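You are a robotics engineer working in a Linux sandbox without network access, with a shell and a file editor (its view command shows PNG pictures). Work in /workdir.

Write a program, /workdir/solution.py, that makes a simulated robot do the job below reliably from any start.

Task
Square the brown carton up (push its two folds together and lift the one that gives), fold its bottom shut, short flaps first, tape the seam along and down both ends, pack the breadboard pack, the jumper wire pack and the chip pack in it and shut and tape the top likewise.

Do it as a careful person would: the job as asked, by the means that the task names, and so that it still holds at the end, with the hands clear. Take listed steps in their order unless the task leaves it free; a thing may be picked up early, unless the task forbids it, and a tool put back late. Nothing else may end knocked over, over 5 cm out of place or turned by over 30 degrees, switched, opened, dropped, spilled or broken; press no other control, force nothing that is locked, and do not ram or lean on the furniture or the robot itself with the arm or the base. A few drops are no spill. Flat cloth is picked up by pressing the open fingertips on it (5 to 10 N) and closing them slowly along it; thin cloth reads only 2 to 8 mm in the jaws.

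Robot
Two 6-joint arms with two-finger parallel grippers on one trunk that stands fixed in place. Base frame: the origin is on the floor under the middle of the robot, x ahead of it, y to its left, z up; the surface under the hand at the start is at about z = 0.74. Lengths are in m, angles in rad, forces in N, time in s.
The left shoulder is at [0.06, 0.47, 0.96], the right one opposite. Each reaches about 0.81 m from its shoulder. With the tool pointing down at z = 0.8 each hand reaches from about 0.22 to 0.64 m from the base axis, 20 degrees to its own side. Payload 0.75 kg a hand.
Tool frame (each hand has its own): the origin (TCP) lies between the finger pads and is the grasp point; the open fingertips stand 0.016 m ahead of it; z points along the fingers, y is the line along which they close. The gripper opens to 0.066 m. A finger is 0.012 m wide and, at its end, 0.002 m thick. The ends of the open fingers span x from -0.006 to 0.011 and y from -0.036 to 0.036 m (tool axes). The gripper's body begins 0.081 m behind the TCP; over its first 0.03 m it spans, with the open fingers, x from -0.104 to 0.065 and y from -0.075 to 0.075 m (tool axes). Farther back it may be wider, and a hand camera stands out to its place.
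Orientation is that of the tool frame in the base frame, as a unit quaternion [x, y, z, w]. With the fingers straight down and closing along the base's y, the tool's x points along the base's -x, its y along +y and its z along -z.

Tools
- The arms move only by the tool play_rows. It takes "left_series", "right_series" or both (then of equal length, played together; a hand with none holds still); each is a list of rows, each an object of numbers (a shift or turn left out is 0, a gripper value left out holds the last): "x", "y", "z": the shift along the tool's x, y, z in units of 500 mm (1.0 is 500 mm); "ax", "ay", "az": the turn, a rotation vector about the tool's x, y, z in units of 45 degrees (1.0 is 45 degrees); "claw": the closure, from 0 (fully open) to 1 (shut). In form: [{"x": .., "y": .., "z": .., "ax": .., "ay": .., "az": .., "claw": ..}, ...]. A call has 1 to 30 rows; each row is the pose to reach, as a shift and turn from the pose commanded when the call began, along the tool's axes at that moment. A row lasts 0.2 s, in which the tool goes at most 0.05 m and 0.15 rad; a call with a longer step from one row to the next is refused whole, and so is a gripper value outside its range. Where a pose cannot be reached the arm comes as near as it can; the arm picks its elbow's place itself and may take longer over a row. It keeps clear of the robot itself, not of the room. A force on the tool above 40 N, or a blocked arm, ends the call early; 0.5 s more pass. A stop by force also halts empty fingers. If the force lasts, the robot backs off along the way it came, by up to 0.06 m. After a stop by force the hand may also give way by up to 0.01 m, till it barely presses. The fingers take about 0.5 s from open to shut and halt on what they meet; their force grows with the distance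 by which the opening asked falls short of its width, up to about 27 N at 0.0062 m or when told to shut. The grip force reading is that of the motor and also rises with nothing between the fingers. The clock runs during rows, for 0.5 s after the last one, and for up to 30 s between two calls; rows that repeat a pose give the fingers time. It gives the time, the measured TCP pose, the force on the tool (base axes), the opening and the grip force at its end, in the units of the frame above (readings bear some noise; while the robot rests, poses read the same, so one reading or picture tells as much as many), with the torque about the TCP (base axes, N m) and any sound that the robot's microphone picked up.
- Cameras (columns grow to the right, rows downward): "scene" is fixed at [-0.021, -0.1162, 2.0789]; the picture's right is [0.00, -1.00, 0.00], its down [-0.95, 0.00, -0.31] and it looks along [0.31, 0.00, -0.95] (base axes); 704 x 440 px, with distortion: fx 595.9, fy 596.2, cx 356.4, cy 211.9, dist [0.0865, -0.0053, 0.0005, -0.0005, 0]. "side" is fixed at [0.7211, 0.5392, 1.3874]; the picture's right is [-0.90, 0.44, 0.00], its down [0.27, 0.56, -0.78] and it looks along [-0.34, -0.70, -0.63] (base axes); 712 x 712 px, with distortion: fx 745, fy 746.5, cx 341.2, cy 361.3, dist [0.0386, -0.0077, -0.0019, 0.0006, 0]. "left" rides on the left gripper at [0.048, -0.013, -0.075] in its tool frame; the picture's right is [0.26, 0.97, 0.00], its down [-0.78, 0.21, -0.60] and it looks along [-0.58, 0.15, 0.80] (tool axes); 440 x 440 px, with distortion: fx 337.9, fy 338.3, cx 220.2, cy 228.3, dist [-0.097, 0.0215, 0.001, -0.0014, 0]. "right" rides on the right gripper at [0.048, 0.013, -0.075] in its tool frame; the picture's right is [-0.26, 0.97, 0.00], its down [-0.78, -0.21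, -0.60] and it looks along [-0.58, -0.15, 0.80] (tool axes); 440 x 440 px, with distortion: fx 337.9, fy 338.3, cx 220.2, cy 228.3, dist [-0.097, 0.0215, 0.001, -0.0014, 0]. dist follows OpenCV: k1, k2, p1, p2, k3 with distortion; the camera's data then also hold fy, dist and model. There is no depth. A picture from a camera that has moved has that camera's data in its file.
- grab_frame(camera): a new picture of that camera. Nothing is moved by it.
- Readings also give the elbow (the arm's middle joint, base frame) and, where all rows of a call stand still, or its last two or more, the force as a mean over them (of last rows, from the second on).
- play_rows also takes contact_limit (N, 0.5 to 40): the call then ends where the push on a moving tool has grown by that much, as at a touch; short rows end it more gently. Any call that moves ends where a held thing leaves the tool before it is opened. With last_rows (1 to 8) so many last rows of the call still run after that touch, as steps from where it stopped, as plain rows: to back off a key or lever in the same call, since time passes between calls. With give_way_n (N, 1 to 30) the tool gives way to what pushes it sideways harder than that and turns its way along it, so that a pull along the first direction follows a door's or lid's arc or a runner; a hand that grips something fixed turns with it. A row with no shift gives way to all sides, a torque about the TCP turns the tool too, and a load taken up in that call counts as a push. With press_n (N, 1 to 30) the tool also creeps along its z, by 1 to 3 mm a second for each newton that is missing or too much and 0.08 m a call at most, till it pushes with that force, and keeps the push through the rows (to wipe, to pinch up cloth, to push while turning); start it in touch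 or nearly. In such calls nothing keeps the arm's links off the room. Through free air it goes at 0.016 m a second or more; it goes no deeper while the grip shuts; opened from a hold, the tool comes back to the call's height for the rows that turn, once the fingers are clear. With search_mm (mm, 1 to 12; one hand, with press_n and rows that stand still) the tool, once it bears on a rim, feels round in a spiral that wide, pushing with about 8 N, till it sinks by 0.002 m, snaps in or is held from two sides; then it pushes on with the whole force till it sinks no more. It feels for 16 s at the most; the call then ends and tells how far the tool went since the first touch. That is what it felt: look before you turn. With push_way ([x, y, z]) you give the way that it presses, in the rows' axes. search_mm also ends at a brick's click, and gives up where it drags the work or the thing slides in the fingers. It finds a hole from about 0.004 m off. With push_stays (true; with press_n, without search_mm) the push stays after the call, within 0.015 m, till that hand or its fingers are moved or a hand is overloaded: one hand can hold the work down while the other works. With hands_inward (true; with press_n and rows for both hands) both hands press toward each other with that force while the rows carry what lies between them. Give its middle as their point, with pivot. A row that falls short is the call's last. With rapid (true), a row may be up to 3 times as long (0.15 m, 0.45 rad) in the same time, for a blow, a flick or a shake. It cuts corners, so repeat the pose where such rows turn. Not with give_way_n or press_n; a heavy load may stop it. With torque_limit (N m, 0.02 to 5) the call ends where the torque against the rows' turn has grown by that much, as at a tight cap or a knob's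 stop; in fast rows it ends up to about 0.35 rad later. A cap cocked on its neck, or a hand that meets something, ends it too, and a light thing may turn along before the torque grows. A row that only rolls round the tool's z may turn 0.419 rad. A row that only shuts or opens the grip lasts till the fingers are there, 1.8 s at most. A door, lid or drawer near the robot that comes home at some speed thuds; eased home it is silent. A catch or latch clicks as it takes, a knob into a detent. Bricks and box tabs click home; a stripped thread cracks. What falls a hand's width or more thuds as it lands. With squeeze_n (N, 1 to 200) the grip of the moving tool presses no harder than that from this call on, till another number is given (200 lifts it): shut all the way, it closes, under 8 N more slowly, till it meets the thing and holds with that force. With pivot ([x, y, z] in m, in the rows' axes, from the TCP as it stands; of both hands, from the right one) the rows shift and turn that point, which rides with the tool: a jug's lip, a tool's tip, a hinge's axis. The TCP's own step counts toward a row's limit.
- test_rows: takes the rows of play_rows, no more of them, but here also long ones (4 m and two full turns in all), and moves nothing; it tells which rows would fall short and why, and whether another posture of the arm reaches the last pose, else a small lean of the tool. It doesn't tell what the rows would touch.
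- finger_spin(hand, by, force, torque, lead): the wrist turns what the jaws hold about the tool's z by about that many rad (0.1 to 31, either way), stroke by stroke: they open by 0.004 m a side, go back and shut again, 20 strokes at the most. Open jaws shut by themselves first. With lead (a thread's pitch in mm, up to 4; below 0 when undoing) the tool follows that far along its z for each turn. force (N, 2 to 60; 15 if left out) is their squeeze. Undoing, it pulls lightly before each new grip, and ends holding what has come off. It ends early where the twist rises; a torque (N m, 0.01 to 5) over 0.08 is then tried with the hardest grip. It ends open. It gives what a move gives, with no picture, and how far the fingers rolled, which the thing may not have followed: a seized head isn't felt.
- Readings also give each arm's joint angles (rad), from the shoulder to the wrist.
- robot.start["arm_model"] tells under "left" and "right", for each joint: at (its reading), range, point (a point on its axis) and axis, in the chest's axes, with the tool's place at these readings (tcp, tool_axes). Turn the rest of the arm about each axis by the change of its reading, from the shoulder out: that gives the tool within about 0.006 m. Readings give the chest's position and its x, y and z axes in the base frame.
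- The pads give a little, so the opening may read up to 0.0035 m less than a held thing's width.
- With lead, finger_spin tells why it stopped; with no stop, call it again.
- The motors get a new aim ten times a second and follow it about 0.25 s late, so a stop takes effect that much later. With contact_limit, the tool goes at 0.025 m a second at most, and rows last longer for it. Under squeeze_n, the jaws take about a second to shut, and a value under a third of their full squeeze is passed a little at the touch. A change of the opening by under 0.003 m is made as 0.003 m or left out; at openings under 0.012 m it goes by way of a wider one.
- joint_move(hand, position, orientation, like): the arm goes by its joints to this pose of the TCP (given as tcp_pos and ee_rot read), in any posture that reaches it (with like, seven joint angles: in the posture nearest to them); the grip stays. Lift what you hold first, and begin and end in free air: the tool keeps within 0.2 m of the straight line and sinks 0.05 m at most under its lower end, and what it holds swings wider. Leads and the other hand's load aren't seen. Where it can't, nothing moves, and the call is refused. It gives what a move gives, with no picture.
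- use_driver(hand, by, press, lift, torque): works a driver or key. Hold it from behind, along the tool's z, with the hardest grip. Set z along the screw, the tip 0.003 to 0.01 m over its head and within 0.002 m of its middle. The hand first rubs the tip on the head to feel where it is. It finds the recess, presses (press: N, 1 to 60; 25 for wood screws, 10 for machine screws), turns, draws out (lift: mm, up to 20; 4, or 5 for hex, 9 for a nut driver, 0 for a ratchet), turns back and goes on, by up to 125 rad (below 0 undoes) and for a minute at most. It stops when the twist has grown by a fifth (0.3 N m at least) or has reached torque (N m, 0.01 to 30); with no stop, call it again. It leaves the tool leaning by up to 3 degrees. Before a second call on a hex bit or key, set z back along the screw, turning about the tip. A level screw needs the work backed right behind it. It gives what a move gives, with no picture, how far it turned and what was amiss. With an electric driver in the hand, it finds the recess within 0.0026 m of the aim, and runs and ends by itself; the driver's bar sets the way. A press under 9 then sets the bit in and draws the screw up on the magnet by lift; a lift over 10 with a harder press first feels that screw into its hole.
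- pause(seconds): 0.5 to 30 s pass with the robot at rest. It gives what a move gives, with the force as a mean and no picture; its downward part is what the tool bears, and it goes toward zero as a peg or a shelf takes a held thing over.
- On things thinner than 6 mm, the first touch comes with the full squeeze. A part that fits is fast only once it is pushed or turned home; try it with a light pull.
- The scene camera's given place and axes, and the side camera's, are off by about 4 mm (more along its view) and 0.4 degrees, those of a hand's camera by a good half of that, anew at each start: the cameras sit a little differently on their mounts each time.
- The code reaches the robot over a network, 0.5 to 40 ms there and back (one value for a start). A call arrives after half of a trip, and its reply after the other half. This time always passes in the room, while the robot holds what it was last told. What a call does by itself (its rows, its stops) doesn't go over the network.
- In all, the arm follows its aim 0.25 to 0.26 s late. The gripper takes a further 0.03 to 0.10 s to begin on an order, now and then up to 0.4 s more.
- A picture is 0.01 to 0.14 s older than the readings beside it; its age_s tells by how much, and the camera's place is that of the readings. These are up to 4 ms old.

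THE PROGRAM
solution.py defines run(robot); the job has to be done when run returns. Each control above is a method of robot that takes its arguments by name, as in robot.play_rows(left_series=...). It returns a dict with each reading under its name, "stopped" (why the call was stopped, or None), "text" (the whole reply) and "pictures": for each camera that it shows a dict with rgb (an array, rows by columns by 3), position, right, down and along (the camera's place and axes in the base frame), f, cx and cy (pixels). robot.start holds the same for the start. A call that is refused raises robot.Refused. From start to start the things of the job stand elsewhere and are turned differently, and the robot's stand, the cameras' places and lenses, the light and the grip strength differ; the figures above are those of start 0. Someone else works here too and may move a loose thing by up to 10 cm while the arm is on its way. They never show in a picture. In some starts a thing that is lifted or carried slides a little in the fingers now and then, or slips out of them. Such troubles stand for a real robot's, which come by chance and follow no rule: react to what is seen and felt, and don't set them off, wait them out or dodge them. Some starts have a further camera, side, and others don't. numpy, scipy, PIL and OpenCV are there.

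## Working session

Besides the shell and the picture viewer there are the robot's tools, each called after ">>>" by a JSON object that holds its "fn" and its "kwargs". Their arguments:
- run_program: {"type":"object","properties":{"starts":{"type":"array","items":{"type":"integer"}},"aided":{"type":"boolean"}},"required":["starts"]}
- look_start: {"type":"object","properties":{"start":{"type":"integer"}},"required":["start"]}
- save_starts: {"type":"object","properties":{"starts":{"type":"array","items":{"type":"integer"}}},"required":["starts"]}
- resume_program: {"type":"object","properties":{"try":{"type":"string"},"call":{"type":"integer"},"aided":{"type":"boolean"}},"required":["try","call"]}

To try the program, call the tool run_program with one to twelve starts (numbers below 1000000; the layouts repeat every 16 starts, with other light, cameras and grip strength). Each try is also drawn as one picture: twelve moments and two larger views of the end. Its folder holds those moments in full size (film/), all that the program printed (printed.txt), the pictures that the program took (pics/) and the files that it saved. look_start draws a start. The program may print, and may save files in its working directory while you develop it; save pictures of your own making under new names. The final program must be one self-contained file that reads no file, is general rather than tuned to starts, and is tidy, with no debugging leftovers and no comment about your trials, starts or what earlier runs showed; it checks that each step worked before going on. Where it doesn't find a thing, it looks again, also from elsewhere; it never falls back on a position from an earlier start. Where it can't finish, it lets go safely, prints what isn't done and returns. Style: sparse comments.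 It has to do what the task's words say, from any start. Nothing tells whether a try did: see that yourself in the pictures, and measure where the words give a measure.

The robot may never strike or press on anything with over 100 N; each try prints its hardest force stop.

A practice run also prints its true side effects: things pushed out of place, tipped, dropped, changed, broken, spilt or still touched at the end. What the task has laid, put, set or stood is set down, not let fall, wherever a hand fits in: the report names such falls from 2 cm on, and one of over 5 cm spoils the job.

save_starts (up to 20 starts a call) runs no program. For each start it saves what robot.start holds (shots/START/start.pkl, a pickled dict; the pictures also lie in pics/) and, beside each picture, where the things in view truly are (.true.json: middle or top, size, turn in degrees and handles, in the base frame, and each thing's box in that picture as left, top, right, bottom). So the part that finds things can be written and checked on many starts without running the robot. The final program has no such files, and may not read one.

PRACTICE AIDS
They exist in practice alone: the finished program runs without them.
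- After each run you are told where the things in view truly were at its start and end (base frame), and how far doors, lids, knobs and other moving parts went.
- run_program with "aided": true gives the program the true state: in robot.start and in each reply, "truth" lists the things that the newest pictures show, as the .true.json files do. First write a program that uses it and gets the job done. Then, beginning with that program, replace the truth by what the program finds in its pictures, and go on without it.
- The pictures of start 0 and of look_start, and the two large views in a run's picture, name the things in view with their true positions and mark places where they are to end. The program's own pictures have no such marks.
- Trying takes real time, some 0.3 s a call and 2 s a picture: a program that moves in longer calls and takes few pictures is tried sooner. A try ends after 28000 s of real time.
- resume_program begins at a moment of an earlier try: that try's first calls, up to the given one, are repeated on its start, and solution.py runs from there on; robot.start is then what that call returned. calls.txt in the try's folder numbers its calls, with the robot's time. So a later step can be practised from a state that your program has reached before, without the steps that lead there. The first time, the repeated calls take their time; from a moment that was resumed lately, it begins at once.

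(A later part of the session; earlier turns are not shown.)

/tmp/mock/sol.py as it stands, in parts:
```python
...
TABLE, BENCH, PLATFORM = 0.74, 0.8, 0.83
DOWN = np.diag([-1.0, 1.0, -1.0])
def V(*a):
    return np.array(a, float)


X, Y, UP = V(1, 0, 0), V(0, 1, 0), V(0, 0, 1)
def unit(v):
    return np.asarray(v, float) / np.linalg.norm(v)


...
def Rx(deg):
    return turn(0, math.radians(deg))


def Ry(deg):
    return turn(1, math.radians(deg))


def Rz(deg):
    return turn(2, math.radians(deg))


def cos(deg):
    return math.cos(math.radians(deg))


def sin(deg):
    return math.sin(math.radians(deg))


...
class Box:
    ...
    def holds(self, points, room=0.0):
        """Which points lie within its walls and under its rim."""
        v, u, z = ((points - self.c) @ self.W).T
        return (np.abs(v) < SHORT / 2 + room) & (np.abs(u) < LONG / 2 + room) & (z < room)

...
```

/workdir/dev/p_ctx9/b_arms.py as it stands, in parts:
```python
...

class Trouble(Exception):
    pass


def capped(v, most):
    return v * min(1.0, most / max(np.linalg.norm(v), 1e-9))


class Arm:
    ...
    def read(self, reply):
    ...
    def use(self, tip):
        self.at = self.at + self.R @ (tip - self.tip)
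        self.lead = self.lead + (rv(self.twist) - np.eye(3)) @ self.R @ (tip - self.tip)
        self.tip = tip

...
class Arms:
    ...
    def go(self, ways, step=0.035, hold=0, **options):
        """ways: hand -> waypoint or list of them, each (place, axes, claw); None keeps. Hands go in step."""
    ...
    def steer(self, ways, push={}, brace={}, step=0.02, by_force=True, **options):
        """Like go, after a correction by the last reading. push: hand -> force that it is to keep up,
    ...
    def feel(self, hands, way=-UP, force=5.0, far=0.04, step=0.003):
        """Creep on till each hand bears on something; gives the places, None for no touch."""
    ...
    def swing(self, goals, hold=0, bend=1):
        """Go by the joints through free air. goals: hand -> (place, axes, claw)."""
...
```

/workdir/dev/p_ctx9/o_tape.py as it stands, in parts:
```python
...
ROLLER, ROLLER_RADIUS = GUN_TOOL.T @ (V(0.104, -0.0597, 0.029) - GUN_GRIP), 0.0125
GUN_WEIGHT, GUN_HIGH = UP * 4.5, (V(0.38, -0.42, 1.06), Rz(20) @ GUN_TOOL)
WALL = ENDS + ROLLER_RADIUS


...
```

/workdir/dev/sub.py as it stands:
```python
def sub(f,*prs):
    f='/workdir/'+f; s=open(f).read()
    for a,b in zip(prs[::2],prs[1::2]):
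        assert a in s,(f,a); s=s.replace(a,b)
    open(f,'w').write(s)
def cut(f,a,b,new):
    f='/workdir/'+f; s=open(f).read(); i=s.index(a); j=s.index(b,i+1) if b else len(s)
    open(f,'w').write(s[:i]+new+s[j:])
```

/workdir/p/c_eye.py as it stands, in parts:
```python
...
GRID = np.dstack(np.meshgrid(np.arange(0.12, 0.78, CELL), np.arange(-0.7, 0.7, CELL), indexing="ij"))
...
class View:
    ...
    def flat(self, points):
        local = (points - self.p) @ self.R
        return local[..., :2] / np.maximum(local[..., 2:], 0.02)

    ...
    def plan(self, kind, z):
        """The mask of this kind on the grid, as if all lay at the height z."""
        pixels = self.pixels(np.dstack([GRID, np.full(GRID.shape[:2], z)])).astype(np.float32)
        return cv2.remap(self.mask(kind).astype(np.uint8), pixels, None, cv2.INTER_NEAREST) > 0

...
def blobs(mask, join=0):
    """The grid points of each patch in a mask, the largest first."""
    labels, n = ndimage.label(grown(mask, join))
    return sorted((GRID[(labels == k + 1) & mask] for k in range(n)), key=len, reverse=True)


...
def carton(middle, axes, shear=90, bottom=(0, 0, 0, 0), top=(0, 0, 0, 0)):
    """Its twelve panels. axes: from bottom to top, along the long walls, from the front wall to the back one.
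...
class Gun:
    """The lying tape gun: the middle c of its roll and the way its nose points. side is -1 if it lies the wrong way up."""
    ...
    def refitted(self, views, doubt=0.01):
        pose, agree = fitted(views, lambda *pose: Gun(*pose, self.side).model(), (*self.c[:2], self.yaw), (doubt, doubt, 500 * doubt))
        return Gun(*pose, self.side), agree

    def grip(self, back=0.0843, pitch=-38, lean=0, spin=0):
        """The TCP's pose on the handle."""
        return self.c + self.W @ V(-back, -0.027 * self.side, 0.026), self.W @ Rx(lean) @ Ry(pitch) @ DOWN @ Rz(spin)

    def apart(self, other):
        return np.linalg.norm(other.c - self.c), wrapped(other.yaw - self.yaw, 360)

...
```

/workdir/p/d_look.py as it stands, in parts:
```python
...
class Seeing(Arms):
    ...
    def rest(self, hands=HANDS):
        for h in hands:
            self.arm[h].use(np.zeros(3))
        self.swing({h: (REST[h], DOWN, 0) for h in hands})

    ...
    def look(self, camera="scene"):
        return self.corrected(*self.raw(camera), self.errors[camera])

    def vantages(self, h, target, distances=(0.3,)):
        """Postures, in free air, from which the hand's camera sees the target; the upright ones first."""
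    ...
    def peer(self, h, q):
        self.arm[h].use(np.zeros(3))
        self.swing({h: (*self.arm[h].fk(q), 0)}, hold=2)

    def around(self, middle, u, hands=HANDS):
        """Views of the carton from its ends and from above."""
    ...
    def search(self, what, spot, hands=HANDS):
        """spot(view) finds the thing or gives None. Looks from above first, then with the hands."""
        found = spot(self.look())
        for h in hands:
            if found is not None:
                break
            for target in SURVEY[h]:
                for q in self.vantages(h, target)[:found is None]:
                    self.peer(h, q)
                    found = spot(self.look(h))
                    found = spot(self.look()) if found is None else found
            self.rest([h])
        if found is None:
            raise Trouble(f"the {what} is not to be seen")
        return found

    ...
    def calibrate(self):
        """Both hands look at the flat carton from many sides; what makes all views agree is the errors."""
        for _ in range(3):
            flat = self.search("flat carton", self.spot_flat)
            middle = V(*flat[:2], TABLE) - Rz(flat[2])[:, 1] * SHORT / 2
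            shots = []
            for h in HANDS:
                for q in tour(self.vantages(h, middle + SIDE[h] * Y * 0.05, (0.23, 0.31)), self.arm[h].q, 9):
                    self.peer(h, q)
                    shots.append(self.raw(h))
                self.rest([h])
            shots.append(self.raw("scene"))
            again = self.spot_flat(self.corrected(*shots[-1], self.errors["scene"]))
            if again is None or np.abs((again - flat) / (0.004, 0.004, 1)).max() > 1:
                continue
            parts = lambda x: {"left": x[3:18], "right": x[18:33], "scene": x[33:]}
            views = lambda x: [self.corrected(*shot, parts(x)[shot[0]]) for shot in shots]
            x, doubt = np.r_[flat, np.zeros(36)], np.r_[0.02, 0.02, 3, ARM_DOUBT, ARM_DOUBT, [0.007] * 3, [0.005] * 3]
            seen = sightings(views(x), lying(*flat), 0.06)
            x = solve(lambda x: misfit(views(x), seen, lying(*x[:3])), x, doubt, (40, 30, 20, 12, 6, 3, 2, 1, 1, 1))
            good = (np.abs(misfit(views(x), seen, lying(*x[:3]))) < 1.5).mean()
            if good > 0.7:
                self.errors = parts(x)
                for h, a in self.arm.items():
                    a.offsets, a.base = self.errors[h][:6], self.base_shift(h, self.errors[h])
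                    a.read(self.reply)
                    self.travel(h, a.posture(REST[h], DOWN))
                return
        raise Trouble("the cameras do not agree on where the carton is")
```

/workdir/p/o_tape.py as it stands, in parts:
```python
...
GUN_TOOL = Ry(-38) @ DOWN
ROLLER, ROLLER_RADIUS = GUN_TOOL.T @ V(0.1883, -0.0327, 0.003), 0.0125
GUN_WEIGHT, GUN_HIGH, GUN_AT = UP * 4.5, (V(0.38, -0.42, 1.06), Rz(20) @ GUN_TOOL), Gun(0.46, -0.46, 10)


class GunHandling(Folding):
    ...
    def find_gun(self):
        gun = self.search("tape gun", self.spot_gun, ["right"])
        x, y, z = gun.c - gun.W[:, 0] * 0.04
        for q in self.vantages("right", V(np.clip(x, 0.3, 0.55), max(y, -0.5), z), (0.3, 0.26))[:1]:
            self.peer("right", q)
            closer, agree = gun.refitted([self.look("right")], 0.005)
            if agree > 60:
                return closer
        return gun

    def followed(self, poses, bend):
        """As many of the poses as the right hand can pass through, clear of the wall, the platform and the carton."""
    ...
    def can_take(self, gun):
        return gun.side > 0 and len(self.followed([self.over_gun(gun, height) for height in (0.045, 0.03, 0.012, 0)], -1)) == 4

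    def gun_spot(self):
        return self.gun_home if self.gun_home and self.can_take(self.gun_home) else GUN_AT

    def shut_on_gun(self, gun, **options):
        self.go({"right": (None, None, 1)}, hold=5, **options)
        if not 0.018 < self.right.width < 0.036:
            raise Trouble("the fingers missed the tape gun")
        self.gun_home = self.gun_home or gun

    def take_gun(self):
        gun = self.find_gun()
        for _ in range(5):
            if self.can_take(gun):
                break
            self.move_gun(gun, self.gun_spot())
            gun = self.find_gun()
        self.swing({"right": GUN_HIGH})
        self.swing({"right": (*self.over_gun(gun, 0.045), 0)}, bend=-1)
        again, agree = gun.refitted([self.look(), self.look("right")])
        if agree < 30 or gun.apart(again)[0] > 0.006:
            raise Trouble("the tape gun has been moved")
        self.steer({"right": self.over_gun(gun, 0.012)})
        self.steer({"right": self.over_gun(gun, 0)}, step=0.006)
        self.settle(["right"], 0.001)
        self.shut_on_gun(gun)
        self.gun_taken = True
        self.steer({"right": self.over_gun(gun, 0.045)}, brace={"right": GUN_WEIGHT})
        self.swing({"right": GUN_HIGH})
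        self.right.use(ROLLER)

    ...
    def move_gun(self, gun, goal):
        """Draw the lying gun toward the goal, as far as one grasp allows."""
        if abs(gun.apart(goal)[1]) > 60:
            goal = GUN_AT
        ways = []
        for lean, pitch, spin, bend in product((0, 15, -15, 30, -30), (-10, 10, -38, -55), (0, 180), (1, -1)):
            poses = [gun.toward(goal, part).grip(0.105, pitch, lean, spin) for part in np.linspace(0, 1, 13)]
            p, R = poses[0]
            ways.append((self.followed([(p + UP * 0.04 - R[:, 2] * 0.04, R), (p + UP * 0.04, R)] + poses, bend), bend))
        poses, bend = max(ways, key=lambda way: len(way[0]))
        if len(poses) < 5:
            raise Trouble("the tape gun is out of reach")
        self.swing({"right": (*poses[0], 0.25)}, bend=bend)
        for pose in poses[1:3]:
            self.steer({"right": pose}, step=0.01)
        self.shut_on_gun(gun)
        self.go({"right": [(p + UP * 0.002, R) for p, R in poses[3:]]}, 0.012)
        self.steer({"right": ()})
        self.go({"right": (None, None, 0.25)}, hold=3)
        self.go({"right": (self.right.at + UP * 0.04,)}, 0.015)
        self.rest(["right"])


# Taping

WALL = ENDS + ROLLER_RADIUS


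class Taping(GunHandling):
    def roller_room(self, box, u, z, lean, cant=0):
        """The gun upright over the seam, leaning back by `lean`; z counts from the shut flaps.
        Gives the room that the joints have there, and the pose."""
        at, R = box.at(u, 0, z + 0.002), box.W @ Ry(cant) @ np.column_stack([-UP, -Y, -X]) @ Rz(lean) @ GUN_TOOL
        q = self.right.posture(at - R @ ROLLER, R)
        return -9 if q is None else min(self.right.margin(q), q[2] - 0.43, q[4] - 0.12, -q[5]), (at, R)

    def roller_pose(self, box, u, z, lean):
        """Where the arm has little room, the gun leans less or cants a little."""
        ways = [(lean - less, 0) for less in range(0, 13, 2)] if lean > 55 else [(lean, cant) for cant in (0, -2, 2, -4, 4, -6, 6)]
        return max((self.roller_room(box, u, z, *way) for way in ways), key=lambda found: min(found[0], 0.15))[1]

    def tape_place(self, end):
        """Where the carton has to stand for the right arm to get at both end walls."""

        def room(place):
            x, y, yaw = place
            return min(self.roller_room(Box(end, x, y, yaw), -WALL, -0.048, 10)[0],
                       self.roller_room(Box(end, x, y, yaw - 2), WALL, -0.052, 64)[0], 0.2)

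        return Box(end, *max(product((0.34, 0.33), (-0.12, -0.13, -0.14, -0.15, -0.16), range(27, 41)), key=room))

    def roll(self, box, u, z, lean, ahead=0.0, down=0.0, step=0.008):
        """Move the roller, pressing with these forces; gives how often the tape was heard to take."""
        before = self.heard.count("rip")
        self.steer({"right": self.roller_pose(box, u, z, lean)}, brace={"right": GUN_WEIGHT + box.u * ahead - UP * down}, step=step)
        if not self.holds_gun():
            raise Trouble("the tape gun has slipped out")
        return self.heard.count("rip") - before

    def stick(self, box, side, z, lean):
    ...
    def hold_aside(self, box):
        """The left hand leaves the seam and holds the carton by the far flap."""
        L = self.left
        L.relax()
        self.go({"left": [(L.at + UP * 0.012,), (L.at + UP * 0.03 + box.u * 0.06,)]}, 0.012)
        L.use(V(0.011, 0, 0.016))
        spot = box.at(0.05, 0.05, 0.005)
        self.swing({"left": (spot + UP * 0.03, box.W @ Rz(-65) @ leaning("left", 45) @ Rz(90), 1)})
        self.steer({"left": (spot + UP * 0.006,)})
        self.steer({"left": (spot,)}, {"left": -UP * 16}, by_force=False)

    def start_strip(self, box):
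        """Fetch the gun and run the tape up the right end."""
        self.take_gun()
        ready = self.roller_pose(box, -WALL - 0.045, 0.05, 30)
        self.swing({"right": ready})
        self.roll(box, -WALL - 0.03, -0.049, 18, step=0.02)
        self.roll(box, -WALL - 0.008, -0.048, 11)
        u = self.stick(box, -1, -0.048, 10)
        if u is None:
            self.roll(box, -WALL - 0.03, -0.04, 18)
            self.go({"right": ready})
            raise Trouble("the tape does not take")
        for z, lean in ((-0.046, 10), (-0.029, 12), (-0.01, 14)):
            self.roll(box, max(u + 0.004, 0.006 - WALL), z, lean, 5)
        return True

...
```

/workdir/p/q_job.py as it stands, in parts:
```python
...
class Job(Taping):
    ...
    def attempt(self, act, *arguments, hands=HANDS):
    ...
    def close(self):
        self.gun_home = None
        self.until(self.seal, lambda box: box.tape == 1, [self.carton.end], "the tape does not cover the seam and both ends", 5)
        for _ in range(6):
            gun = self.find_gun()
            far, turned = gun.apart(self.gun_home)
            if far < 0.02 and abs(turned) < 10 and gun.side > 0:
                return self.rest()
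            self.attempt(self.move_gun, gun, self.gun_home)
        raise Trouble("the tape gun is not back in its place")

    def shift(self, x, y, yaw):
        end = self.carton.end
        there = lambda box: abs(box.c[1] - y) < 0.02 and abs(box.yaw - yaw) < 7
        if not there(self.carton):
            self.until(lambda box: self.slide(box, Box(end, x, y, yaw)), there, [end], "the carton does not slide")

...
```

```bash
cd /workdir && cat p/m_job.py p/n_flaps.py
```

```text
# Squaring the carton up and turning it

ENDS = LONG / 2 + BOARD
FLAT_AT = V(0.34, -0.045, TABLE)
TURN_AT, LOAD_AT = V(0.37, -0.08), V(0.34, 0.01, 0)
FOLD_AT, NEAR_AT = V(0.355, -0.1, 35), V(0.38, -0.11, 30)
RIM = {"bottom": 0.912, "top": 0.8425}
FOLDS = ((0, 0, 0, 0), (0, 70, 0, 70), (90, 90, 90, 90), (35, 80, 35, 80), (35, 75, 0, 75), (0, 0, 0, 70), (0, 70, 0, 0))


class Tube:
    """The carton lying on its front wall, whose middle is c."""
    end, flaps = "side", ()

    def __init__(self, x, y, yaw, shear=2.2):
        self.c, self.yaw, self.shear, self.W = V(x, y, TABLE), yaw, shear, Rz(yaw)

    def model(self):
        return lying(*self.c[:2], self.yaw, self.shear)


class Box:
    """The standing carton: the middle c of its upper rim, u along the seam and v across it.
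    Flap angles go far, right, near, left."""

    def __init__(self, end, x, y, yaw, shear=90, *flaps):
        self.end, self.c, self.yaw, self.shear, self.flaps = end, V(x, y, RIM[end]), yaw, shear, flaps or (0,) * 4
        self.W = Rz(yaw)
        self.v, self.u = self.W[:, 0], self.W[:, 1]

    def at(self, u, v, z):
        return self.c + self.W @ V(v, u, z)

    def holds(self, points, room=0.0):
        """Which points lie within its walls and under its rim."""
        v, u, z = ((points - self.c) @ self.W).T
        return (np.abs(v) < SHORT / 2 + room) & (np.abs(u) < LONG / 2 + room) & (z < room)

    def toward(self, other, part):
        x, y, _ = self.c + (other.c - self.c) * part
        return Box(self.end, x, y, self.yaw + (other.yaw - self.yaw) * part)

    def model(self):
        lower = (90 * (self.end == "top"),) * 4
        return {"card": carton(self.c - UP * HIGH / 2, self.W @ Ry(-90), self.shear, lower, self.flaps)}

    def tape_in(self, views):
        """The share of the strip that shows, along the seam and down both ends."""

        def shows(view, spot, out):
            pixels = view.pixels(spot + np.outer((0, -0.045, 0.045), self.v))
            middle, *beside = ndimage.map_coordinates(view.tint[..., 1], pixels.T[::-1], order=1)
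            return unit(view.p - spot) @ out > 0.3 and middle < min(-0.75, min(beside) - 0.2)

        pieces = [(self.at(u, 0, 0.002), UP) for u in np.linspace(-0.09, 0.09, 8)]
        pieces += [(self.at(side * ENDS, 0, z), side * self.u) for side in (-1, 1) for z in (-0.011, -0.028)]
        return np.mean([any(shows(view, *piece) for view in views) for piece in pieces])


class Turning(Packing):
    def examine(self, middle, yaw, ends, hands=HANDS):
        """The carton as it is. ends: which of its side, bottom and top may be up."""
        W = Rz(yaw)
        views = self.around(V(*middle, 0.88), W[:, 1], hands)
        seen = sightings(views, {"card": block(V(*middle, 0.84), W, 0.2)[None]}, 0.1)
        errors = lambda carton: misfit(views, seen, carton.model())
        guesses = [(partial(Box, end), V(*middle, yaw, 88, *flaps), V(0.02, 0.02, 8, 5, 12, 12, 12, 12))
                   for end in ends if end != "side" for flaps in FOLDS]
        guesses += [(Tube, V(*middle + W[:2, 1] * cos(shear) * SHORT / 2, yaw, shear), V(0.02, 0.02, 8, 15))
                    for shear in (2, 30, 60, 84) if "side" in ends]
        fits = [kind(*solve(lambda x: errors(kind(*x)), start, doubt, (25, 12, 6, 3, 2, 1, 1))) for kind, start, doubt in guesses]
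        if "top" in ends and "bottom" in ends:
            # Shut and upside down, it has the same outline as upright and open; the tape tells them apart.
            fits = [fit for fit in fits if fit.end == "bottom" and fit.tape_in(views) > 0.5] or [fit for fit in fits if fit.end == "top"]
        card, other = ([(k, "card", view.ideal(np.argwhere((view.mask("card") | view.mask("roll")) == wanted)[::97, ::-1]))
                        for k, view in enumerate(views)] for wanted in (True, False))

        def cost(fit):
            """Where the views don't tell, the flaps count as folded."""
            left_out, taken_in = misfit(views, card, fit.model()) > 3, misfit(views, other, fit.model()) < -3
            return np.minimum(np.abs(errors(fit)), 6).sum() + 6 * left_out.sum() + 3 * taken_in.sum() - 0.3 * sum(fit.flaps)

        carton = min(fits, key=cost); DBG(fits, cost, errors)
        if (np.abs(errors(carton)) < 3).sum() < 50 + 0.55 * len(errors(carton)):
            raise Trouble("the carton does not stand as it should")
        carton.tape = 0 if carton.end == "side" else carton.tape_in(views)
        return carton

    def find_carton(self, ends):
        return self.examine(*self.search("carton", self.spot_card), ends)

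    def place_flat(self):
        """Draw the flat carton to where both hands can work on it."""
        for _ in range(5):
            flat = Tube(*self.search("flat carton", self.spot_flat))
            if np.abs(flat.c - FLAT_AT).max() < 0.012 and abs(flat.yaw) < 3:
                return flat
            grips = {"left": V(0, 0.06, 0.0085), "right": V(0, -0.16, 0.012)}
            self.drag({h: (flat.c + flat.W @ grip, FLAT_AT + grip) for h, grip in grips.items()})
        raise Trouble("the flat carton does not slide")

    def pinch_folds(self, flat):
        L, R, O, W = self.left, self.right, flat.c, flat.W
        ey = W[:, 1]
        L.use(V(0, -0.002, 0.012))
        R.use(V(0, -0.033, 0.012))
        self.swing({"left": (O + 0.118 * ey + 0.07 * UP, W @ leaning("left", 34), 1),
                    "right": (O - 0.258 * ey + 0.07 * UP, W @ leaning("right", 33), 0)})
        self.unmoved(flat)
        self.steer({h: (a.at - 0.053 * UP,) for h, a in self.arm.items()})
        self.steer({h: () for h in HANDS})
        floor = self.feel(HANDS)
        if any(place is None for place in floor.values()):
            raise Trouble("the fingertips did not find the table")
        self.floor = {h: floor[h][2] for h in HANDS}
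        for h, rise in (("left", 0.0025), ("right", 0.008)):
            a = self.arm[h]
            a.at = V(*a.at[:2], floor[h][2] + rise)
        self.go({h: () for h in HANDS})
        for _ in range(2):
            self.steer({h: () for h in HANDS})
        for _ in range(5):
            self.steer({"left": (L.at - ey * 0.0038,), "right": (R.at + ey * 0.0034,)})
        for _ in range(15):
            if R.push @ ey > 7:
                break
            force = ey * max(R.push @ ey + 2.5, 1)
            self.steer({"left": (), "right": (R.at + ey * 0.001,)}, {"right": force}, {"left": -force})

    def pop(self, W):
        """Push the folds together and lift the right one till the carton gives."""
        L, R = self.left, self.right
        ey = W[:, 1]
        span, force = np.linalg.norm(R.pos - L.pos), 12.5
        L.at = V(*L.pos[:2], L.at[2])
        for _ in range(25):
            way = unit(L.at - R.pos)
            high = R.at[2] > self.floor["right"] + 0.069
            force += high
            rise = 0.007 * np.cross(W[:, 0], way) * (R.push @ way > 9 and not high)
            self.steer({"left": (), "right": (R.at + rise,)}, {"right": way * force}, {"left": -ey * max(R.push @ ey, 0)})
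            if span - np.linalg.norm(R.pos - L.pos) > 0.008 or force > 19:
                break
        R.relax()

    def square(self):
        flat = self.place_flat()
        L, R, W = self.left, self.right, flat.W
        ey = W[:, 1]
        self.pinch_folds(flat)
        hinge = V(*R.pos[:2], self.floor["right"] + 0.005) + ey * SHORT
        arc = lambda angle: hinge + SHORT * (UP * sin(angle) - ey * cos(angle))
        self.pop(W)
        for angle in (40, 50, 60, 70, 80, 88, 94):
            self.steer({"left": (), "right": (arc(angle), W @ leaning("right", min(33, 60 - 0.55 * angle)))},
                       brace={"right": unit(L.at - arc(angle)) * 5, "left": -ey * 4}, step=0.008)
        down = {"right": -UP * 12}
        R.rebase()
        self.steer({"right": (None, W @ leaning("right", -1))}, down, step=0.008, by_force=False)
        R.use(V(0, 0.033, 0.014))
        self.steer({"right": (None, W @ leaning("right", -9))}, down, step=0.008, by_force=False)
        L.relax()
        self.go({"left": (L.at + ey * 0.02 + UP * 0.01,)}, 0.01)
        self.go({"left": [(L.at + ey * 0.05 + UP * 0.05,), (L.at + ey * 0.12 + UP * 0.2,)]})
        top = R.at
        hinge = hinge + top - arc(94)
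        for angle in (104, 114, 124, 133):
            self.steer({"right": (arc(angle),)}, {"right": -UP * min(12, 40 - angle / 4)}, step=0.008, by_force=False)
        R.relax()
        self.go({"right": [(arc(angle) + UP * (133 - angle) / 2500,) for angle in range(123, 82, -10)]}, 0.012)
        self.go({"right": (R.at + UP * 0.08,)})
        self.rest()

    def clasp_pose(self, h, W, roll, tilt):
        inward = -SIDE[h] * Y
        z = inward * cos(tilt) - UP * sin(tilt)
        return W @ Ry(roll) @ frame(z, np.cross(z, -(UP * cos(tilt) + inward * sin(tilt))))

    def clasp(self, carton, c, roll, tilt):
        """Take the carton between the fingertips of both hands, by its end walls."""
        W, u = carton.W, carton.W[:, 1]
        for a in self.arm.values():
            a.use(V(0, 0, 0.014))
        self.swing({h: (c + SIDE[h] * u * (ENDS + 0.06) + UP * 0.12, self.clasp_pose(h, W, roll, tilt), 0.25) for h in HANDS})
        self.unmoved(carton)
        self.steer({h: (c + SIDE[h] * u * (ENDS + 0.03),) for h in HANDS}, step=0.03)
        self.steer({h: (c + SIDE[h] * u * (ENDS + 0.012),) for h in HANDS})
        self.steer({h: (c + SIDE[h] * u * ENDS,) for h in HANDS}, step=0.006)
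        for force in (3, 5, 7):
            self.carry([(c, W, roll, tilt)], 0.006, force)

    def carry(self, way, step=0.02, force=7.0):
        """way: the poses of the point between the hands. The hands are aimed at the walls where they are."""
        L, R = self.left, self.right
        u, onward = unit(L.at - R.at), way[-1][1][:, 1]
        wide = (L.pos - R.pos) @ u / 2 - ENDS
        if wide < -0.006:
            raise Trouble("the carton is not between the hands")
        shift = np.clip((L.lead + R.lead + 0.7 * (L.at - L.pos + R.at - R.pos)) @ u / 2, -0.015, 0.015)
        for h, a in self.arm.items():
            a.lead, a.yields = a.lead - u * (a.lead @ u), False
            a.at, keep = a.at + u * ((a.pos - a.at) @ u), a.at
            a.trim()
            a.at, a.press = keep, -SIDE[h] * onward * force
            a.lead = rv(np.cross(u, onward)) @ (a.lead + u * (shift + SIDE[h] * wide))
        self.go({h: [(c + SIDE[h] * W[:, 1] * ENDS, self.clasp_pose(h, W, roll, tilt)) for c, W, roll, tilt in way] for h in HANDS}, step)

    def unclasp(self):
        u = unit(self.left.at - self.right.at)
        for a in self.arm.values():
            a.relax()
        self.go({h: (a.at + SIDE[h] * u * 0.012,) for h, a in self.arm.items()}, 0.004)
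        self.go({h: [(a.at + SIDE[h] * u * 0.025,), (a.at + SIDE[h] * u * 0.03 + UP * 0.12, rv(np.cross(UP, u) * -0.4 * SIDE[h]) @ a.R)] for h, a in self.arm.items()})
        self.rest()

    def stand(self, tube):
        """Take up the lying tube and stand it on its top flaps."""
        W, level, aside = tube.W, np.eye(3), 0.028
        grip = tube.c + W @ V(-aside, -(SHORT / 2 + aside) / tan(tube.shear), BOARD + SHORT / 2 + aside)
        high, down = V(*TURN_AT, 0.935), V(*TURN_AT, RIM["bottom"] - HIGH / 2 + aside)
        self.clasp(tube, grip, 90, 0)
        self.carry([(grip + UP * 0.03, W, 90, 0)])
        self.carry([(high, level, 90, 0)])
        for roll in range(105, 181, 15):
            self.carry([(high, level, roll, (90 - roll) / 7.5)], 0.012)
        self.carry([(down + UP * 0.01, level, 180, -12)], 0.01)
        self.carry([(down - UP * 0.002, level, 180, -12)], 0.005)
        self.unclasp()

    def slide(self, box, goal):
        """Shift and turn the standing carton on the table."""
        self.clasp(box, box.at(0, 0, -0.035), 0, 58)
        for step in (box.toward(goal, part) for part in (0.25, 0.5, 0.75, 1)):
            self.carry([(step.at(0, 0, -0.034), step.W, 0, 58)], 0.012)
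        self.unclasp()

    def flip(self, box):
        """Turn the carton over onto its taped bottom."""
        level, below = np.eye(3), 0.034
        grip, high = box.at(0, 0, -below), V(*TURN_AT, 0.915)
        down = V(*TURN_AT, RIM["top"] - HIGH + below)
        self.clasp(box, grip, 195, -15)
        self.carry([(grip + UP * 0.02, box.W, 195, -15)])
        self.carry([(high, level, 195, -15)])
        for roll in range(180, 14, -15):
            self.carry([(high, level, roll, (105 - roll) / 6)], 0.012)
        self.carry([(V(*TURN_AT, 0.84), level, 15, 20)], 0.012)
        self.carry([(down + UP * 0.01, level, 15, 30)], 0.01)
        self.carry([(down - UP * 0.002, level, 15, 32)], 0.005)
        self.unclasp()


# Folding the flaps

class Folding(Turning):
    def fold_short(self, box):
        """Crease both short flaps far in, so that they stay down."""
        at = lambda h, r, angle: box.at(SIDE[h] * (LONG / 2 - r * sin(angle)), 0, r * cos(angle) - 0.005)
        for a in self.arm.values():
            a.use(V(0, 0, 0.012))
        self.swing({h: (at(h, 0.06, -35) + UP * 0.08, box.W @ leaning(h, 25), 1) for h in HANDS})
        self.unmoved(box)
        self.steer({h: (at(h, 0.06, -25),) for h in HANDS})
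        self.steer({h: (at(h, 0.055, -10),) for h in HANDS})
        for angle in range(10, 141, 20):
            k = np.clip((angle - 50) / 70, 0, 1)
            self.steer({h: (at(h, 0.052 - 0.017 * k, angle - 4), box.W @ leaning(h, 25 - 5 * k)) for h in HANDS}, step=0.01)
        self.go({h: (a.at + UP * 0.12 + SIDE[h] * box.u * 0.02, box.W @ leaning(h, 25)) for h, a in self.arm.items()})
        self.rest()

    @staticmethod
    def flap_grip(h, box, angle, back=0.0, out=0.0):
        """The right hand's pose at the right end of the far long flap, or the left's at the left end of the near one."""
        u, v = -SIDE[h] * box.u, -SIDE[h] * box.v
        along, normal = UP * cos(angle) - v * sin(angle), v * cos(angle) + UP * sin(angle)
        tilt = 75 if h == "left" else 60
        R = frame(u * sin(tilt) - along * cos(tilt), -SIDE[h] * normal)
        return box.c + v * (SHORT + BOARD) / 2 - u * 0.077 + along * 0.051 + normal * out - R[:, 2] * back, R

    def pinch_flap(self, h, box, angle):
        self.arm[h].use(np.zeros(3))
        self.swing({h: (*self.flap_grip(h, box, angle, 0.07), 0)}, bend=-SIDE[h])
        if h == "right":
            self.unmoved(box)
        self.steer({h: self.flap_grip(h, box, angle)})
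        self.steer({h: (None, None, 1)}, hold=4)
        if not 0.001 < self.arm[h].width < 0.006:
            raise Trouble("the flap is not in the fingers")

    def draw(self, found, box, angle):
        """The right hand takes the far long flap and draws the carton to `box`."""
        self.pinch_flap("right", found, angle)
        way = [found.toward(box, part) for part in (0.25, 0.5, 0.75, 1)]
        self.go({"right": [(p + UP * 0.002, R) for p, R in (self.flap_grip("right", step, angle) for step in way)]}, 0.01)
        self.steer({"right": self.flap_grip("right", box, angle)})

    def pass_short(self, box):
        """The left hand keeps the short flaps down till the far long flap has come over them."""
        L, u, W = self.left, box.u, box.W
        L.use(V(0, -0.0345, 0.015))
        self.swing({"left": (box.at(0.073, 0, 0.13), W @ leaning("left", 32), 0)})
        self.steer({"left": [(box.at(0.003, 0, 0.076),), (box.at(-0.047, 0.015, 0.061),)], "right": ()})
        self.steer({"left": [(box.at(-0.047, 0.015, -0.003), W @ leaning("left", 25)), (box.at(-0.047, -0.004, -0.005),)]}, step=0.008)
        for angle in (20, 40):
            self.steer({"right": self.flap_grip("right", box, angle)}, step=0.012)
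        self.go({"left": [(L.at + UP * 0.06 + u * 0.01, W @ leaning("left", 32)), (L.at + UP * 0.13 + u * 0.1,)]}, 0.015)

    def crease_near(self, box):
        """With the far flap in the right hand, the left creases the near one so that it stays leaning in."""
        self.steer({"right": self.flap_grip("right", box, 70)}, step=0.01)
        self.steer({"right": ()})
        self.pinch_flap("left", box, 0)
        for angle in (25, 50, 72):
            self.steer({"left": self.flap_grip("left", box, angle)}, step=0.012)
        self.go({"left": self.flap_grip("left", box, 42)}, 0.02)
        self.go({"left": (None, None, 0.5)}, hold=3)
        self.go({"left": self.flap_grip("left", box, 42, 0.08)}, 0.02)

    def fold_long(self, found, goal):
        """The right hand folds the far long flap and the left the near one.
        The carton is drawn to `goal`, where the left hand goes on holding both."""
        L, box, begun = self.left, Box(found.end, *FOLD_AT), found.flaps[0] > 20
        self.draw(found, box, 38 * begun)
        if not begun:
            self.pass_short(box)
        self.steer({"right": [self.flap_grip("right", box, angle) for angle in (54, 70)]}, step=0.012)
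        if found.flaps[2] < 22:
            self.crease_near(Box(box.end, *NEAR_AT))
        box = goal
        self.steer({"right": self.flap_grip("right", box, 70)}, step=0.01)
        self.steer({"right": ()})
        near = lambda angle: box.at(0.04, 0.037 * sin(angle) - SHORT / 2 - BOARD * cos(angle), 0.001 + 0.037 * cos(angle) + BOARD * sin(angle))
        L.use(V(0.011, -0.0335, 0.016))
        self.swing({"left": (near(34) + UP * 0.06, box.W @ leaning("left", 42) @ Rz(90), 0)})
        self.steer({"left": (near(34) + UP * 0.01,)})
        for angle in (50, 72):
            self.steer({"left": (near(angle),)}, brace={"left": -UP * (angle - 40) / 3}, step=0.008)
        self.go({"right": (*self.flap_grip("right", box, 70, 0, 0.004), 0.7)}, hold=3)
        self.go({"right": self.flap_grip("right", box, 70, 0.08, 0.006)}, 0.015)
        self.steer({"left": (near(90),)}, {"left": -UP * 16}, step=0.008, by_force=False)
        self.settle(["left"], 0.003, {"left": -UP * 22})
        self.rest(["right"])
```

```bash
cd /workdir && cat p/e_packs.py
```

```text
# Handling the packs

def hand_points():
    """Points of the open hand, in tool axes: fingers, crossbar, housing, camera stalk and wrist."""
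    boxes = [((0.002, s * (0.0345 + 0.15 * d), 0.016 - d), (0.017 + 0.6 * d, 0.003 + 0.3 * d, 0))
             for s in (1, -1) for d in np.arange(0, 0.07, 0.01)]
    boxes += [((0, 0, -0.093), (0.06, 0.15, 0.03)), ((-0.07, 0, -0.12), (0.076, 0.05, 0.043)),
              ((0.048, 0, -0.08), (0.034, 0.045, 0.018)), ((0, 0, -0.16), (0.07, 0.07, 0.1))]
    return np.vstack([V(*middle) + np.array(list(product(np.linspace(-0.5, 0.5, 2 + 5 * (size[2] > 0)), repeat=3))) * size
                      for middle, size in boxes])


HAND_POINTS = hand_points()
CARRY_HEIGHT, HOVER, HANDY = 0.89, V(0.02, 0, -0.075), V(0.46, 0.12)


class Packing(Seeing):
    carried = None

    def reaches(self, h, points, R):
        a = self.arm[h]
        return all(a.margin(q) > 0.08 and q[2] > 0.58 and q[4] > 0.2 for q in (a.posture(p, R) for p in points))

    def drag(self, moves, force=6.0):
        """Press a fingertip on something and draw it along the table. moves: hand -> (from, to)."""

        def pose(h, p):
            home = SHOULDER[h] - p
            turn = Rz(math.degrees(math.atan2(-SIDE[h] * home[0], SIDE[h] * home[1])))
            for R in (turn @ leaning(h, tilt) for tilt in range(10, 47, 6)):
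                if self.reaches(h, [p - R @ self.arm[h].tip + UP * z for z in (0, 0.07)], R):
                    break
            return p, R

        for h in moves:
            self.arm[h].use(V(0.002, SIDE[h] * 0.0345, 0.016))
        self.swing({h: (start + UP * 0.07, pose(h, start)[1], 0) for h, (start, _) in moves.items()})
        self.steer({h: (start + UP * 0.006,) for h, (start, _) in moves.items()})
        for part in (0, 0.5, 1, 1):
            self.steer({h: pose(h, start + (end - start) * part) for h, (start, end) in moves.items()},
                       {h: -UP * force for h in moves}, step=0.012 if part else 0.004, by_force=False)
        for h in moves:
            self.arm[h].relax()
        self.go({h: [(self.arm[h].at + UP * 0.01,), (self.arm[h].at + UP * 0.07,)] for h in moves})
        self.rest(moves)

    def find_pack(self, name):
        pack = self.spot_pack(name, self.look("left"))
        if pack is None:
            self.go({"left": (V(*self.left.at[:2], max(self.left.at[2], 0.96)),)})
            self.rest()
            pack = self.search(name, partial(self.spot_pack, name), ["left"])
        return pack

    @staticmethod
    def grasp(pack, turn, lean, depth=1.0, ahead=0.0):
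        """The TCP's pose with the jaws across the pack and the hand leaning along it."""
        low, W = max(pack.ground + 0.003, pack.ground + pack.size[2] - depth), Rz(pack.yaw + turn)
        return V(*pack.middle[:2], low + 0.016 * cos(lean) + 0.009 * abs(sin(lean))) + W[:, 0] * ahead, W @ Ry(lean) @ DOWN

    def can_grasp(self, pack, way):
        p, R = self.grasp(pack, *way)
        x, y, z = (points := p + HAND_POINTS @ R.T).T
        floor = np.where(x < 0.195, PLATFORM + 0.01, np.where(y > 0.23, BENCH, pack.ground))
        return (self.reaches("left", [p, p - R[:, 2] * 0.08, V(*p[:2], CARRY_HEIGHT)], R) and (z > floor).all()
                and all(other.depth(points).max() < -0.003 for name, other in self.things.items() if name != pack.name))

    def pick(self, name, choose):
        """Take the pack in the way that choose(pack) gives. False if there is no such way."""
        L, pack, steady = self.left, self.things[name], False
        for _ in range(4):
            way = choose(pack)
            if way is None:
                return False
            p, R = self.grasp(pack, *way)
            L.use(np.zeros(3))
            self.swing({"left": (p + R @ HOVER, R, 0)}, hold=1)
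            if steady:
                break
            before, pack = pack, self.find_pack(name)
            pack.yaw = before.yaw + wrapped(pack.yaw - before.yaw)
            self.things[name] = pack
            steady = np.linalg.norm(pack.middle - before.middle) < 0.012 and abs(pack.yaw - before.yaw) < 10
            if steady and np.linalg.norm(L.at - p) < 0.09:
                break
            self.go({"left": (V(*L.at[:2], max(L.at[2], CARRY_HEIGHT)),)})
        else:
            raise Trouble(f"the {name} is not where it was seen")
        p, R = self.grasp(pack, *way)
        self.steer({"left": (p + UP * (pack.size[2] + 0.004), R)})
        self.settle(["left"], 0.001)
        self.steer({"left": (p,)}, step=0.01)
        if L.pos[2] > p[2] + 0.005 and L.push[2] < -8:
            raise Trouble(f"the fingers came down on the {name}")
        self.settle(["left"], 0.004, tries=1)
        self.go({"left": (None, None, 1)}, hold=4)
        if abs(L.width - pack.size[1]) > 0.005:
            raise Trouble(f"the fingers missed the {name}")
        self.carried = pack, way
        self.go({"left": (V(*p[:2], CARRY_HEIGHT),)}, 0.02)
        self.check_pack()
        return True

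    def holds_pack(self):
        return self.carried is not None and self.left.width > 0.01

    def check_pack(self):
        if not self.holds_pack():
            raise Trouble(f"the {self.carried[0].name} has slipped out")

    def put(self, p, R):
        """Set the held pack down with the TCP at about p, and let go."""
        self.steer({"left": (p + UP * 0.012, R)})
        self.steer({"left": (p + UP * 0.004,)}, step=0.006)
        self.feel(["left"], far=0.012, force=3.0)
        self.left.relax()
        self.go({"left": (None, None, max(0.0, 1 - (self.carried[0].size[1] + 0.012) / 0.066))}, hold=2)
        self.carried = None

    def bench_spots(self):
        free = np.zeros(GRID.shape[:2], bool)
        for y in (0.38, 0.47, 0.56):
            self.peer("left", self.vantages("left", V(0.38, y, BENCH))[0])
            free |= self.look("left").plan("bench", BENCH)
        free = ndimage.uniform_filter(free.astype(float), (65, 41)) > 0.97
        spots = []
        for x, y in sorted(GRID[free & (GRID[..., 1] > 0.39)].tolist(), key=lambda p: p[1] + 2 * abs(p[0] - 0.375)):
            spot = V(x, y, BENCH)
            if all(abs(x - other[0]) > 0.13 or abs(y - other[1]) > 0.085 for other in spots) and 0.3 < x < 0.5:
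                spots.append(spot)
        if len(spots) < len(PACKS):
            raise Trouble("there is no room to set the packs aside")
        return spots

    def parking(self, pack, way):
        """The hand's pose that sets the pack, held in this way, on its spot on the bench; None if there is none."""
        parked = Pack(pack.name, self.spots[pack.name] + UP * pack.size[2] / 2, 0, pack.size)
        return next((self.grasp(parked, turn, *way[1:]) for turn in (0, 180) if self.can_grasp(parked, (turn, *way[1:]))), None)

    def way_aside(self, pack):
        turns = sorted((0, 180), key=lambda turn: abs(wrapped(pack.yaw + turn + 20, 360)))
        return next(((turn, lean) for lean in (0, -12, 12, -24, 24, -36, 36) for turn in turns
                     if self.can_grasp(pack, (turn, lean)) and self.parking(pack, (turn, lean))), None)

    def lay_aside(self):
        pose = self.parking(*self.carried)
        if pose is None:
            raise Trouble("there is no room to set the pack down")
        p, R = pose
        self.swing({"left": (V(*p[:2], CARRY_HEIGHT), R)})
        self.check_pack()
        self.put(p, R)
        self.go({"left": [(V(*p[:2], CARRY_HEIGHT),), (p + R @ HOVER + UP * 0.025,)]}, hold=1)

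    def set_aside(self, name):
        """Carry the pack to its spot on the bench or, if it can't be grasped, draw it to a better place."""
        if self.pick(name, self.way_aside):
            return self.lay_aside()
        pack = self.things[name]
        top = pack.middle + UP * pack.size[2] / 2
        goal = HANDY if pack.ground < BENCH - 0.01 else self.spots[name][:2]
        self.drag({"left": (top, top + np.r_[capped(goal - top[:2], 0.1), 0])})

    def stow(self, name, box, floor):
        """Lay the pack in the middle of the carton, where the short flaps pass it when they fold."""
        L = self.left
        lean, depth = (-22, 0.013) if floor < TABLE + 0.015 else (-17, 0.016)

        def choose(pack):
            way = (wrapped(pack.yaw) - pack.yaw, lean, depth, pack.size[0] / 4)
            return way if pack.ground > BENCH - 0.01 and self.can_grasp(pack, way) else None

        if not self.pick(name, choose):
            self.set_aside(name)
            self.things[name] = self.find_pack(name)
            return self.rest()
        pack, way = self.carried
        p, R = self.grasp(Pack(name, V(*box.at(0, 0.009, 0)[:2], floor + pack.size[2] / 2), box.yaw, pack.size), 0, *way[1:])
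        self.go({"left": (V(*L.at[:2], 0.96),)})
        self.swing({"left": (V(*p[:2], 0.96), R)})
        self.check_pack()
        self.unmoved(box)
        self.steer({"left": (V(*p[:2], 0.945),)})
        self.steer({"left": (V(*p[:2], 0.87),)})
        self.put(p, R)
        self.go({"left": (V(*p[:2], 0.96),)}, 0.02)
        self.rest()

    def packed(self, name, box):
        within = (np.abs((GRID - box.c[:2]) @ box.W[:2, :2]) < (SHORT / 2, LONG / 2)).all(-1)
        shows = lambda camera: (self.look(camera).plan(PACKS[name][0], box.c[2] - HIGH / 2) & within).sum() > 50
        seen = shows("scene")
        for q in self.vantages("left", box.c)[:not seen]:
            self.peer("left", q)
            seen = shows("left")
            self.rest()
        return seen
```

```bash
cd /workdir && cp -r p dev/p_ctx10 && cat > /tmp/e1.py <<'EOF'
exec(open('dev/sub.py').read())
sub('p/o_tape.py',
'''GUN_WEIGHT, GUN_HIGH, GUN_AT = UP * 4.5, (V(0.38, -0.42, 1.06), Rz(20) @ GUN_TOOL), Gun(0.46, -0.46, 10)
''','''GUN_WEIGHT, GUN_HIGH = UP * 4.5, (V(0.38, -0.42, 1.06), Rz(20) @ GUN_TOOL)
GUN_AT, GUN_TURN_AT = Gun(0.46, -0.46, 10), Gun(0.47, -0.47, 25)
''',
'''        gun = self.search("tape gun", self.spot_gun, ["right"])
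        x, y, z = gun.c - gun.W[:, 0] * 0.04
        for q in self.vantages("right", V(np.clip(x, 0.3, 0.55), max(y, -0.5), z), (0.3, 0.26))[:1]:
            self.peer("right", q)
            closer, agree = gun.refitted([self.look("right")], 0.005)
            if agree > 60:
                return closer
        return gun
''','''        """The gun, or None if it is not to be seen lying flat."""
        with suppress(Unseen):
            gun = self.search("tape gun", self.spot_gun, ["right"])
            closer, agree = gun.refitted([self.look_near(gun.c - gun.W[:, 0] * 0.04)], 0.005)
            return closer if agree > 60 else gun

    def look_near(self, place):
        for q in self.vantages("right", V(np.clip(place[0], 0.3, 0.55), max(place[1], -0.5), TABLE), (0.3, 0.26))[:1]:
            self.peer("right", q)
        return self.look("right")
''',
'''    def take_gun(self):
        gun = self.find_gun()
        for _ in range(5):
            if self.can_take(gun):
                break
            self.move_gun(gun, self.gun_spot())
            gun = self.find_gun()
''','''    def lay_out_gun(self, goal, good):
        """However the gun has come to rest, work it toward the goal till it lies as is good."""
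        for _ in range(9):
            gun = self.find_gun()
            if gun is None:
                self.topple_gun()
            elif gun.side < 0:
                self.turn_gun(gun) if gun.near(GUN_TURN_AT) else self.move_gun(gun, GUN_TURN_AT)
            elif good(gun):
                return gun
            else:
                self.move_gun(gun, goal)
        raise Trouble("the tape gun does not lie as it should")

    def take_gun(self):
        gun = self.lay_out_gun(self.gun_spot(), self.can_take)
''',
'''        return gun.side > 0 and len(self.followed''','''        return len(self.followed''',
'''        self.go({"right": (self.right.at + UP * 0.04,)}, 0.015)
        self.rest(["right"])
''','''        self.go({"right": (self.right.at + UP * 0.04,)}, 0.015)
        self.rest(["right"])

    def turn_gun(self, gun):
        """Lift the gun by its tail till it hangs, spin it round, and lay it down nose first."""
        (tail, R), ahead = gun.grip(0.165, 0, 0, 180), gun.W[:, 0]
        arc = lambda angle: tail + 0.28 * (UP * sin(angle) + ahead * (1 - cos(angle)))
        self.swing({"right": (tail + UP * 0.05, R, 0.25)})
        self.steer({"right": (tail + UP * 0.012,)})
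        self.steer({"right": (tail,)}, step=0.006)
        self.shut_on_gun(gun)
        self.go({"right": [(arc(20),), (arc(40),), (arc(55),), (arc(55) + UP * 0.08,)]}, 0.015)
        self.swing({"right": (self.right.at, gun.W @ DOWN)})
        self.go({"right": [(None, gun.W @ Ry(-45) @ DOWN)] + [(arc(angle),) for angle in (55, 40, 20, 2)]}, 0.015)
        self.go({"right": (None, None, 0.25)}, hold=3)
        self.go({"right": (tail + UP * 0.08,)})
        self.rest(["right"])

    def topple_gun(self):
        """Press on the roll of a gun that stands on its edge, and tip it over."""

        def patch(view, kind, z, around, within):
            near = (np.linalg.norm(GRID - around[:2], axis=-1) < within) & ~self.carton.holds(np.dstack([GRID, GRID[..., 0] * 0]), 0.04)
            for points in blobs(view.plan(kind, z) & near, 2)[:1]:
                if len(points) > 100:
                    return V(*points.mean(0), z)
            raise Unseen("the tape gun is not to be seen")

        above = self.look()
        roll = patch(above, "roll", TABLE + 0.07, GUN_AT.c, 0.3)
        across = unit(np.cross(UP, patch(above, "red", TABLE + 0.05, roll, 0.22) - roll))
        across *= np.sign(across @ (GUN_AT.c - roll))
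        top = V(*(roll + patch(self.look_near(roll), "roll", roll[2], roll, 0.12))[:2] / 2, TABLE + 0.125) + across * 0.01
        way = [top + UP * 0.06, top, top - UP * 0.05, top + across * 0.08 - UP * 0.03]
        turns = (Rx(lean) @ Ry(pitch) @ DOWN @ Rz(spin) for lean, pitch, spin in product((0, -15, -30, -45), (-15, -30), (0, 90, -90)))
        R = next((R for R in turns if len(self.followed([(p - R[:, 2] * 0.016, R) for p in way], 1)) == len(way)), None)
        if R is None:
            raise Trouble("the tape gun is out of reach")
        self.right.use(V(0, 0, 0.016))
        self.swing({"right": (way[0], R, 1)})
        self.steer({"right": (top,)})
        self.feel(["right"], far=0.05, force=4.0)
        self.go({"right": (self.right.at + across * 0.08 - UP * 0.005,)}, 0.008)
        self.go({"right": (self.right.at + UP * 0.06,)})
        self.rest(["right"])
''',
'''    def shut_on_gun(self, gun, **options):
        self.go({"right": (None, None, 1)}, hold=5, **options)''','''    def shut_on_gun(self, gun):
        self.go({"right": (None, None, 1)}, hold=5)''',
'''        self.take_gun()
        ready =''','''        self.take_gun()
        if not self.left.press.any() or self.left.push[2] > -10:
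            self.steer({"left": (self.holding,)}, {"left": -UP * 16}, step=0.008, by_force=False)
        ready =''',
'''        self.steer({"left": (spot,)}, {"left": -UP * 16}, by_force=False)
''','''        self.steer({"left": (spot,)}, {"left": -UP * 16}, by_force=False)
''')
sub('p/b_arms.py','''class Trouble(Exception):
    pass
''','''class Trouble(Exception):
    pass


class Unseen(Trouble):
    pass
''')
sub('p/d_look.py','''raise Trouble(f"the {what} is not to be seen")''','''raise Unseen(f"the {what} is not to be seen")''')
sub('p/c_eye.py','''    def toward(self, other, part):
        """On the way''','''    def near(self, other):
        far, turned = self.apart(other)
        return far < 0.02 and abs(turned) < 10

    def toward(self, other, part):
        """On the way''')
cut('p/q_job.py','''        for _ in range(6):
            gun = self.find_gun()''','''    def shift(''','''        for _ in range(3):
            if self.attempt(self.lay_out_gun, self.gun_home, self.gun_home.near):
                return self.rest()
        raise Trouble("the tape gun is not back in its place")

''')
EOF
cat dev/sub.py; python3 /tmp/e1.py; grep -n "def close" -A10 p/q_job.py; RUN=65.16 python3 dev/lg.py l 266 276
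```

```text
def sub(f,*prs):
    f='/workdir/'+f; s=open(f).read()
    for a,b in zip(prs[::2],prs[1::2]):
        assert a in s,(f,a); s=s.replace(a,b)
    open(f,'w').write(s)
def cut(f,a,b,new):
    f='/workdir/'+f; s=open(f).read(); i=s.index(a); j=s.index(b,i+1) if b else len(s)
    open(f,'w').write(s[:i]+new+s[j:])
94:    def close(self):
95-        self.gun_home = None
96-        self.until(self.seal, lambda box: box.tape == 1, [self.carton.end], "the tape does not cover the seam and both ends", 5)
97-        for _ in range(3):
98-            if self.attempt(self.lay_out_gun, self.gun_home, self.gun_home.near):
99-                return self.rest()
100-        raise Trouble("the tape gun is not back in its place")
101-
102-    def shift(self, x, y, yaw):
103-        end = self.carton.end
104-        there = lambda box: abs(box.c[1] - y) < 0.02 and abs(box.yaw - yaw) < 7
266 |l 282,-109,915 e -7,-2,-1 r -1,1,0 P -0,4,-19 w66 
267 |l 282,-109,915 e -7,-2,-1 r -1,1,0 P 0,2,-19 w66 
268 |l 282,-109,915 e -7,-2,-1 r -1,1,0 P -0,2,-20 w66 
269 |l 282,-109,915 e -7,-2,-1 r -1,1,0 P 1,3,-20 w66 
270 |l 281,-111,918 e -9,-4,2 r -1,1,0 P 2,-3,-6 w66 stopped in row 6 (right hand): the held 
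271 |l 281,-111,919 e -9,-4,2 r -1,1,0 P 3,-2,-5 w66 
272 |l 281,-111,919 e -9,-4,3 r -1,0,0 P 1,-3,-6 w66 
273 |l 281,-111,920 e -9,-4,3 r -2,0,0 P 2,-3,-5 w66 
274 |l 281,-112,920 e -9,-5,3 r -2,0,0 P 1,-1,-6 w66 
276 |l 281,-112,921 e -9,-5,4 r -2,0,0 P 2,-2,-6 w66 
```

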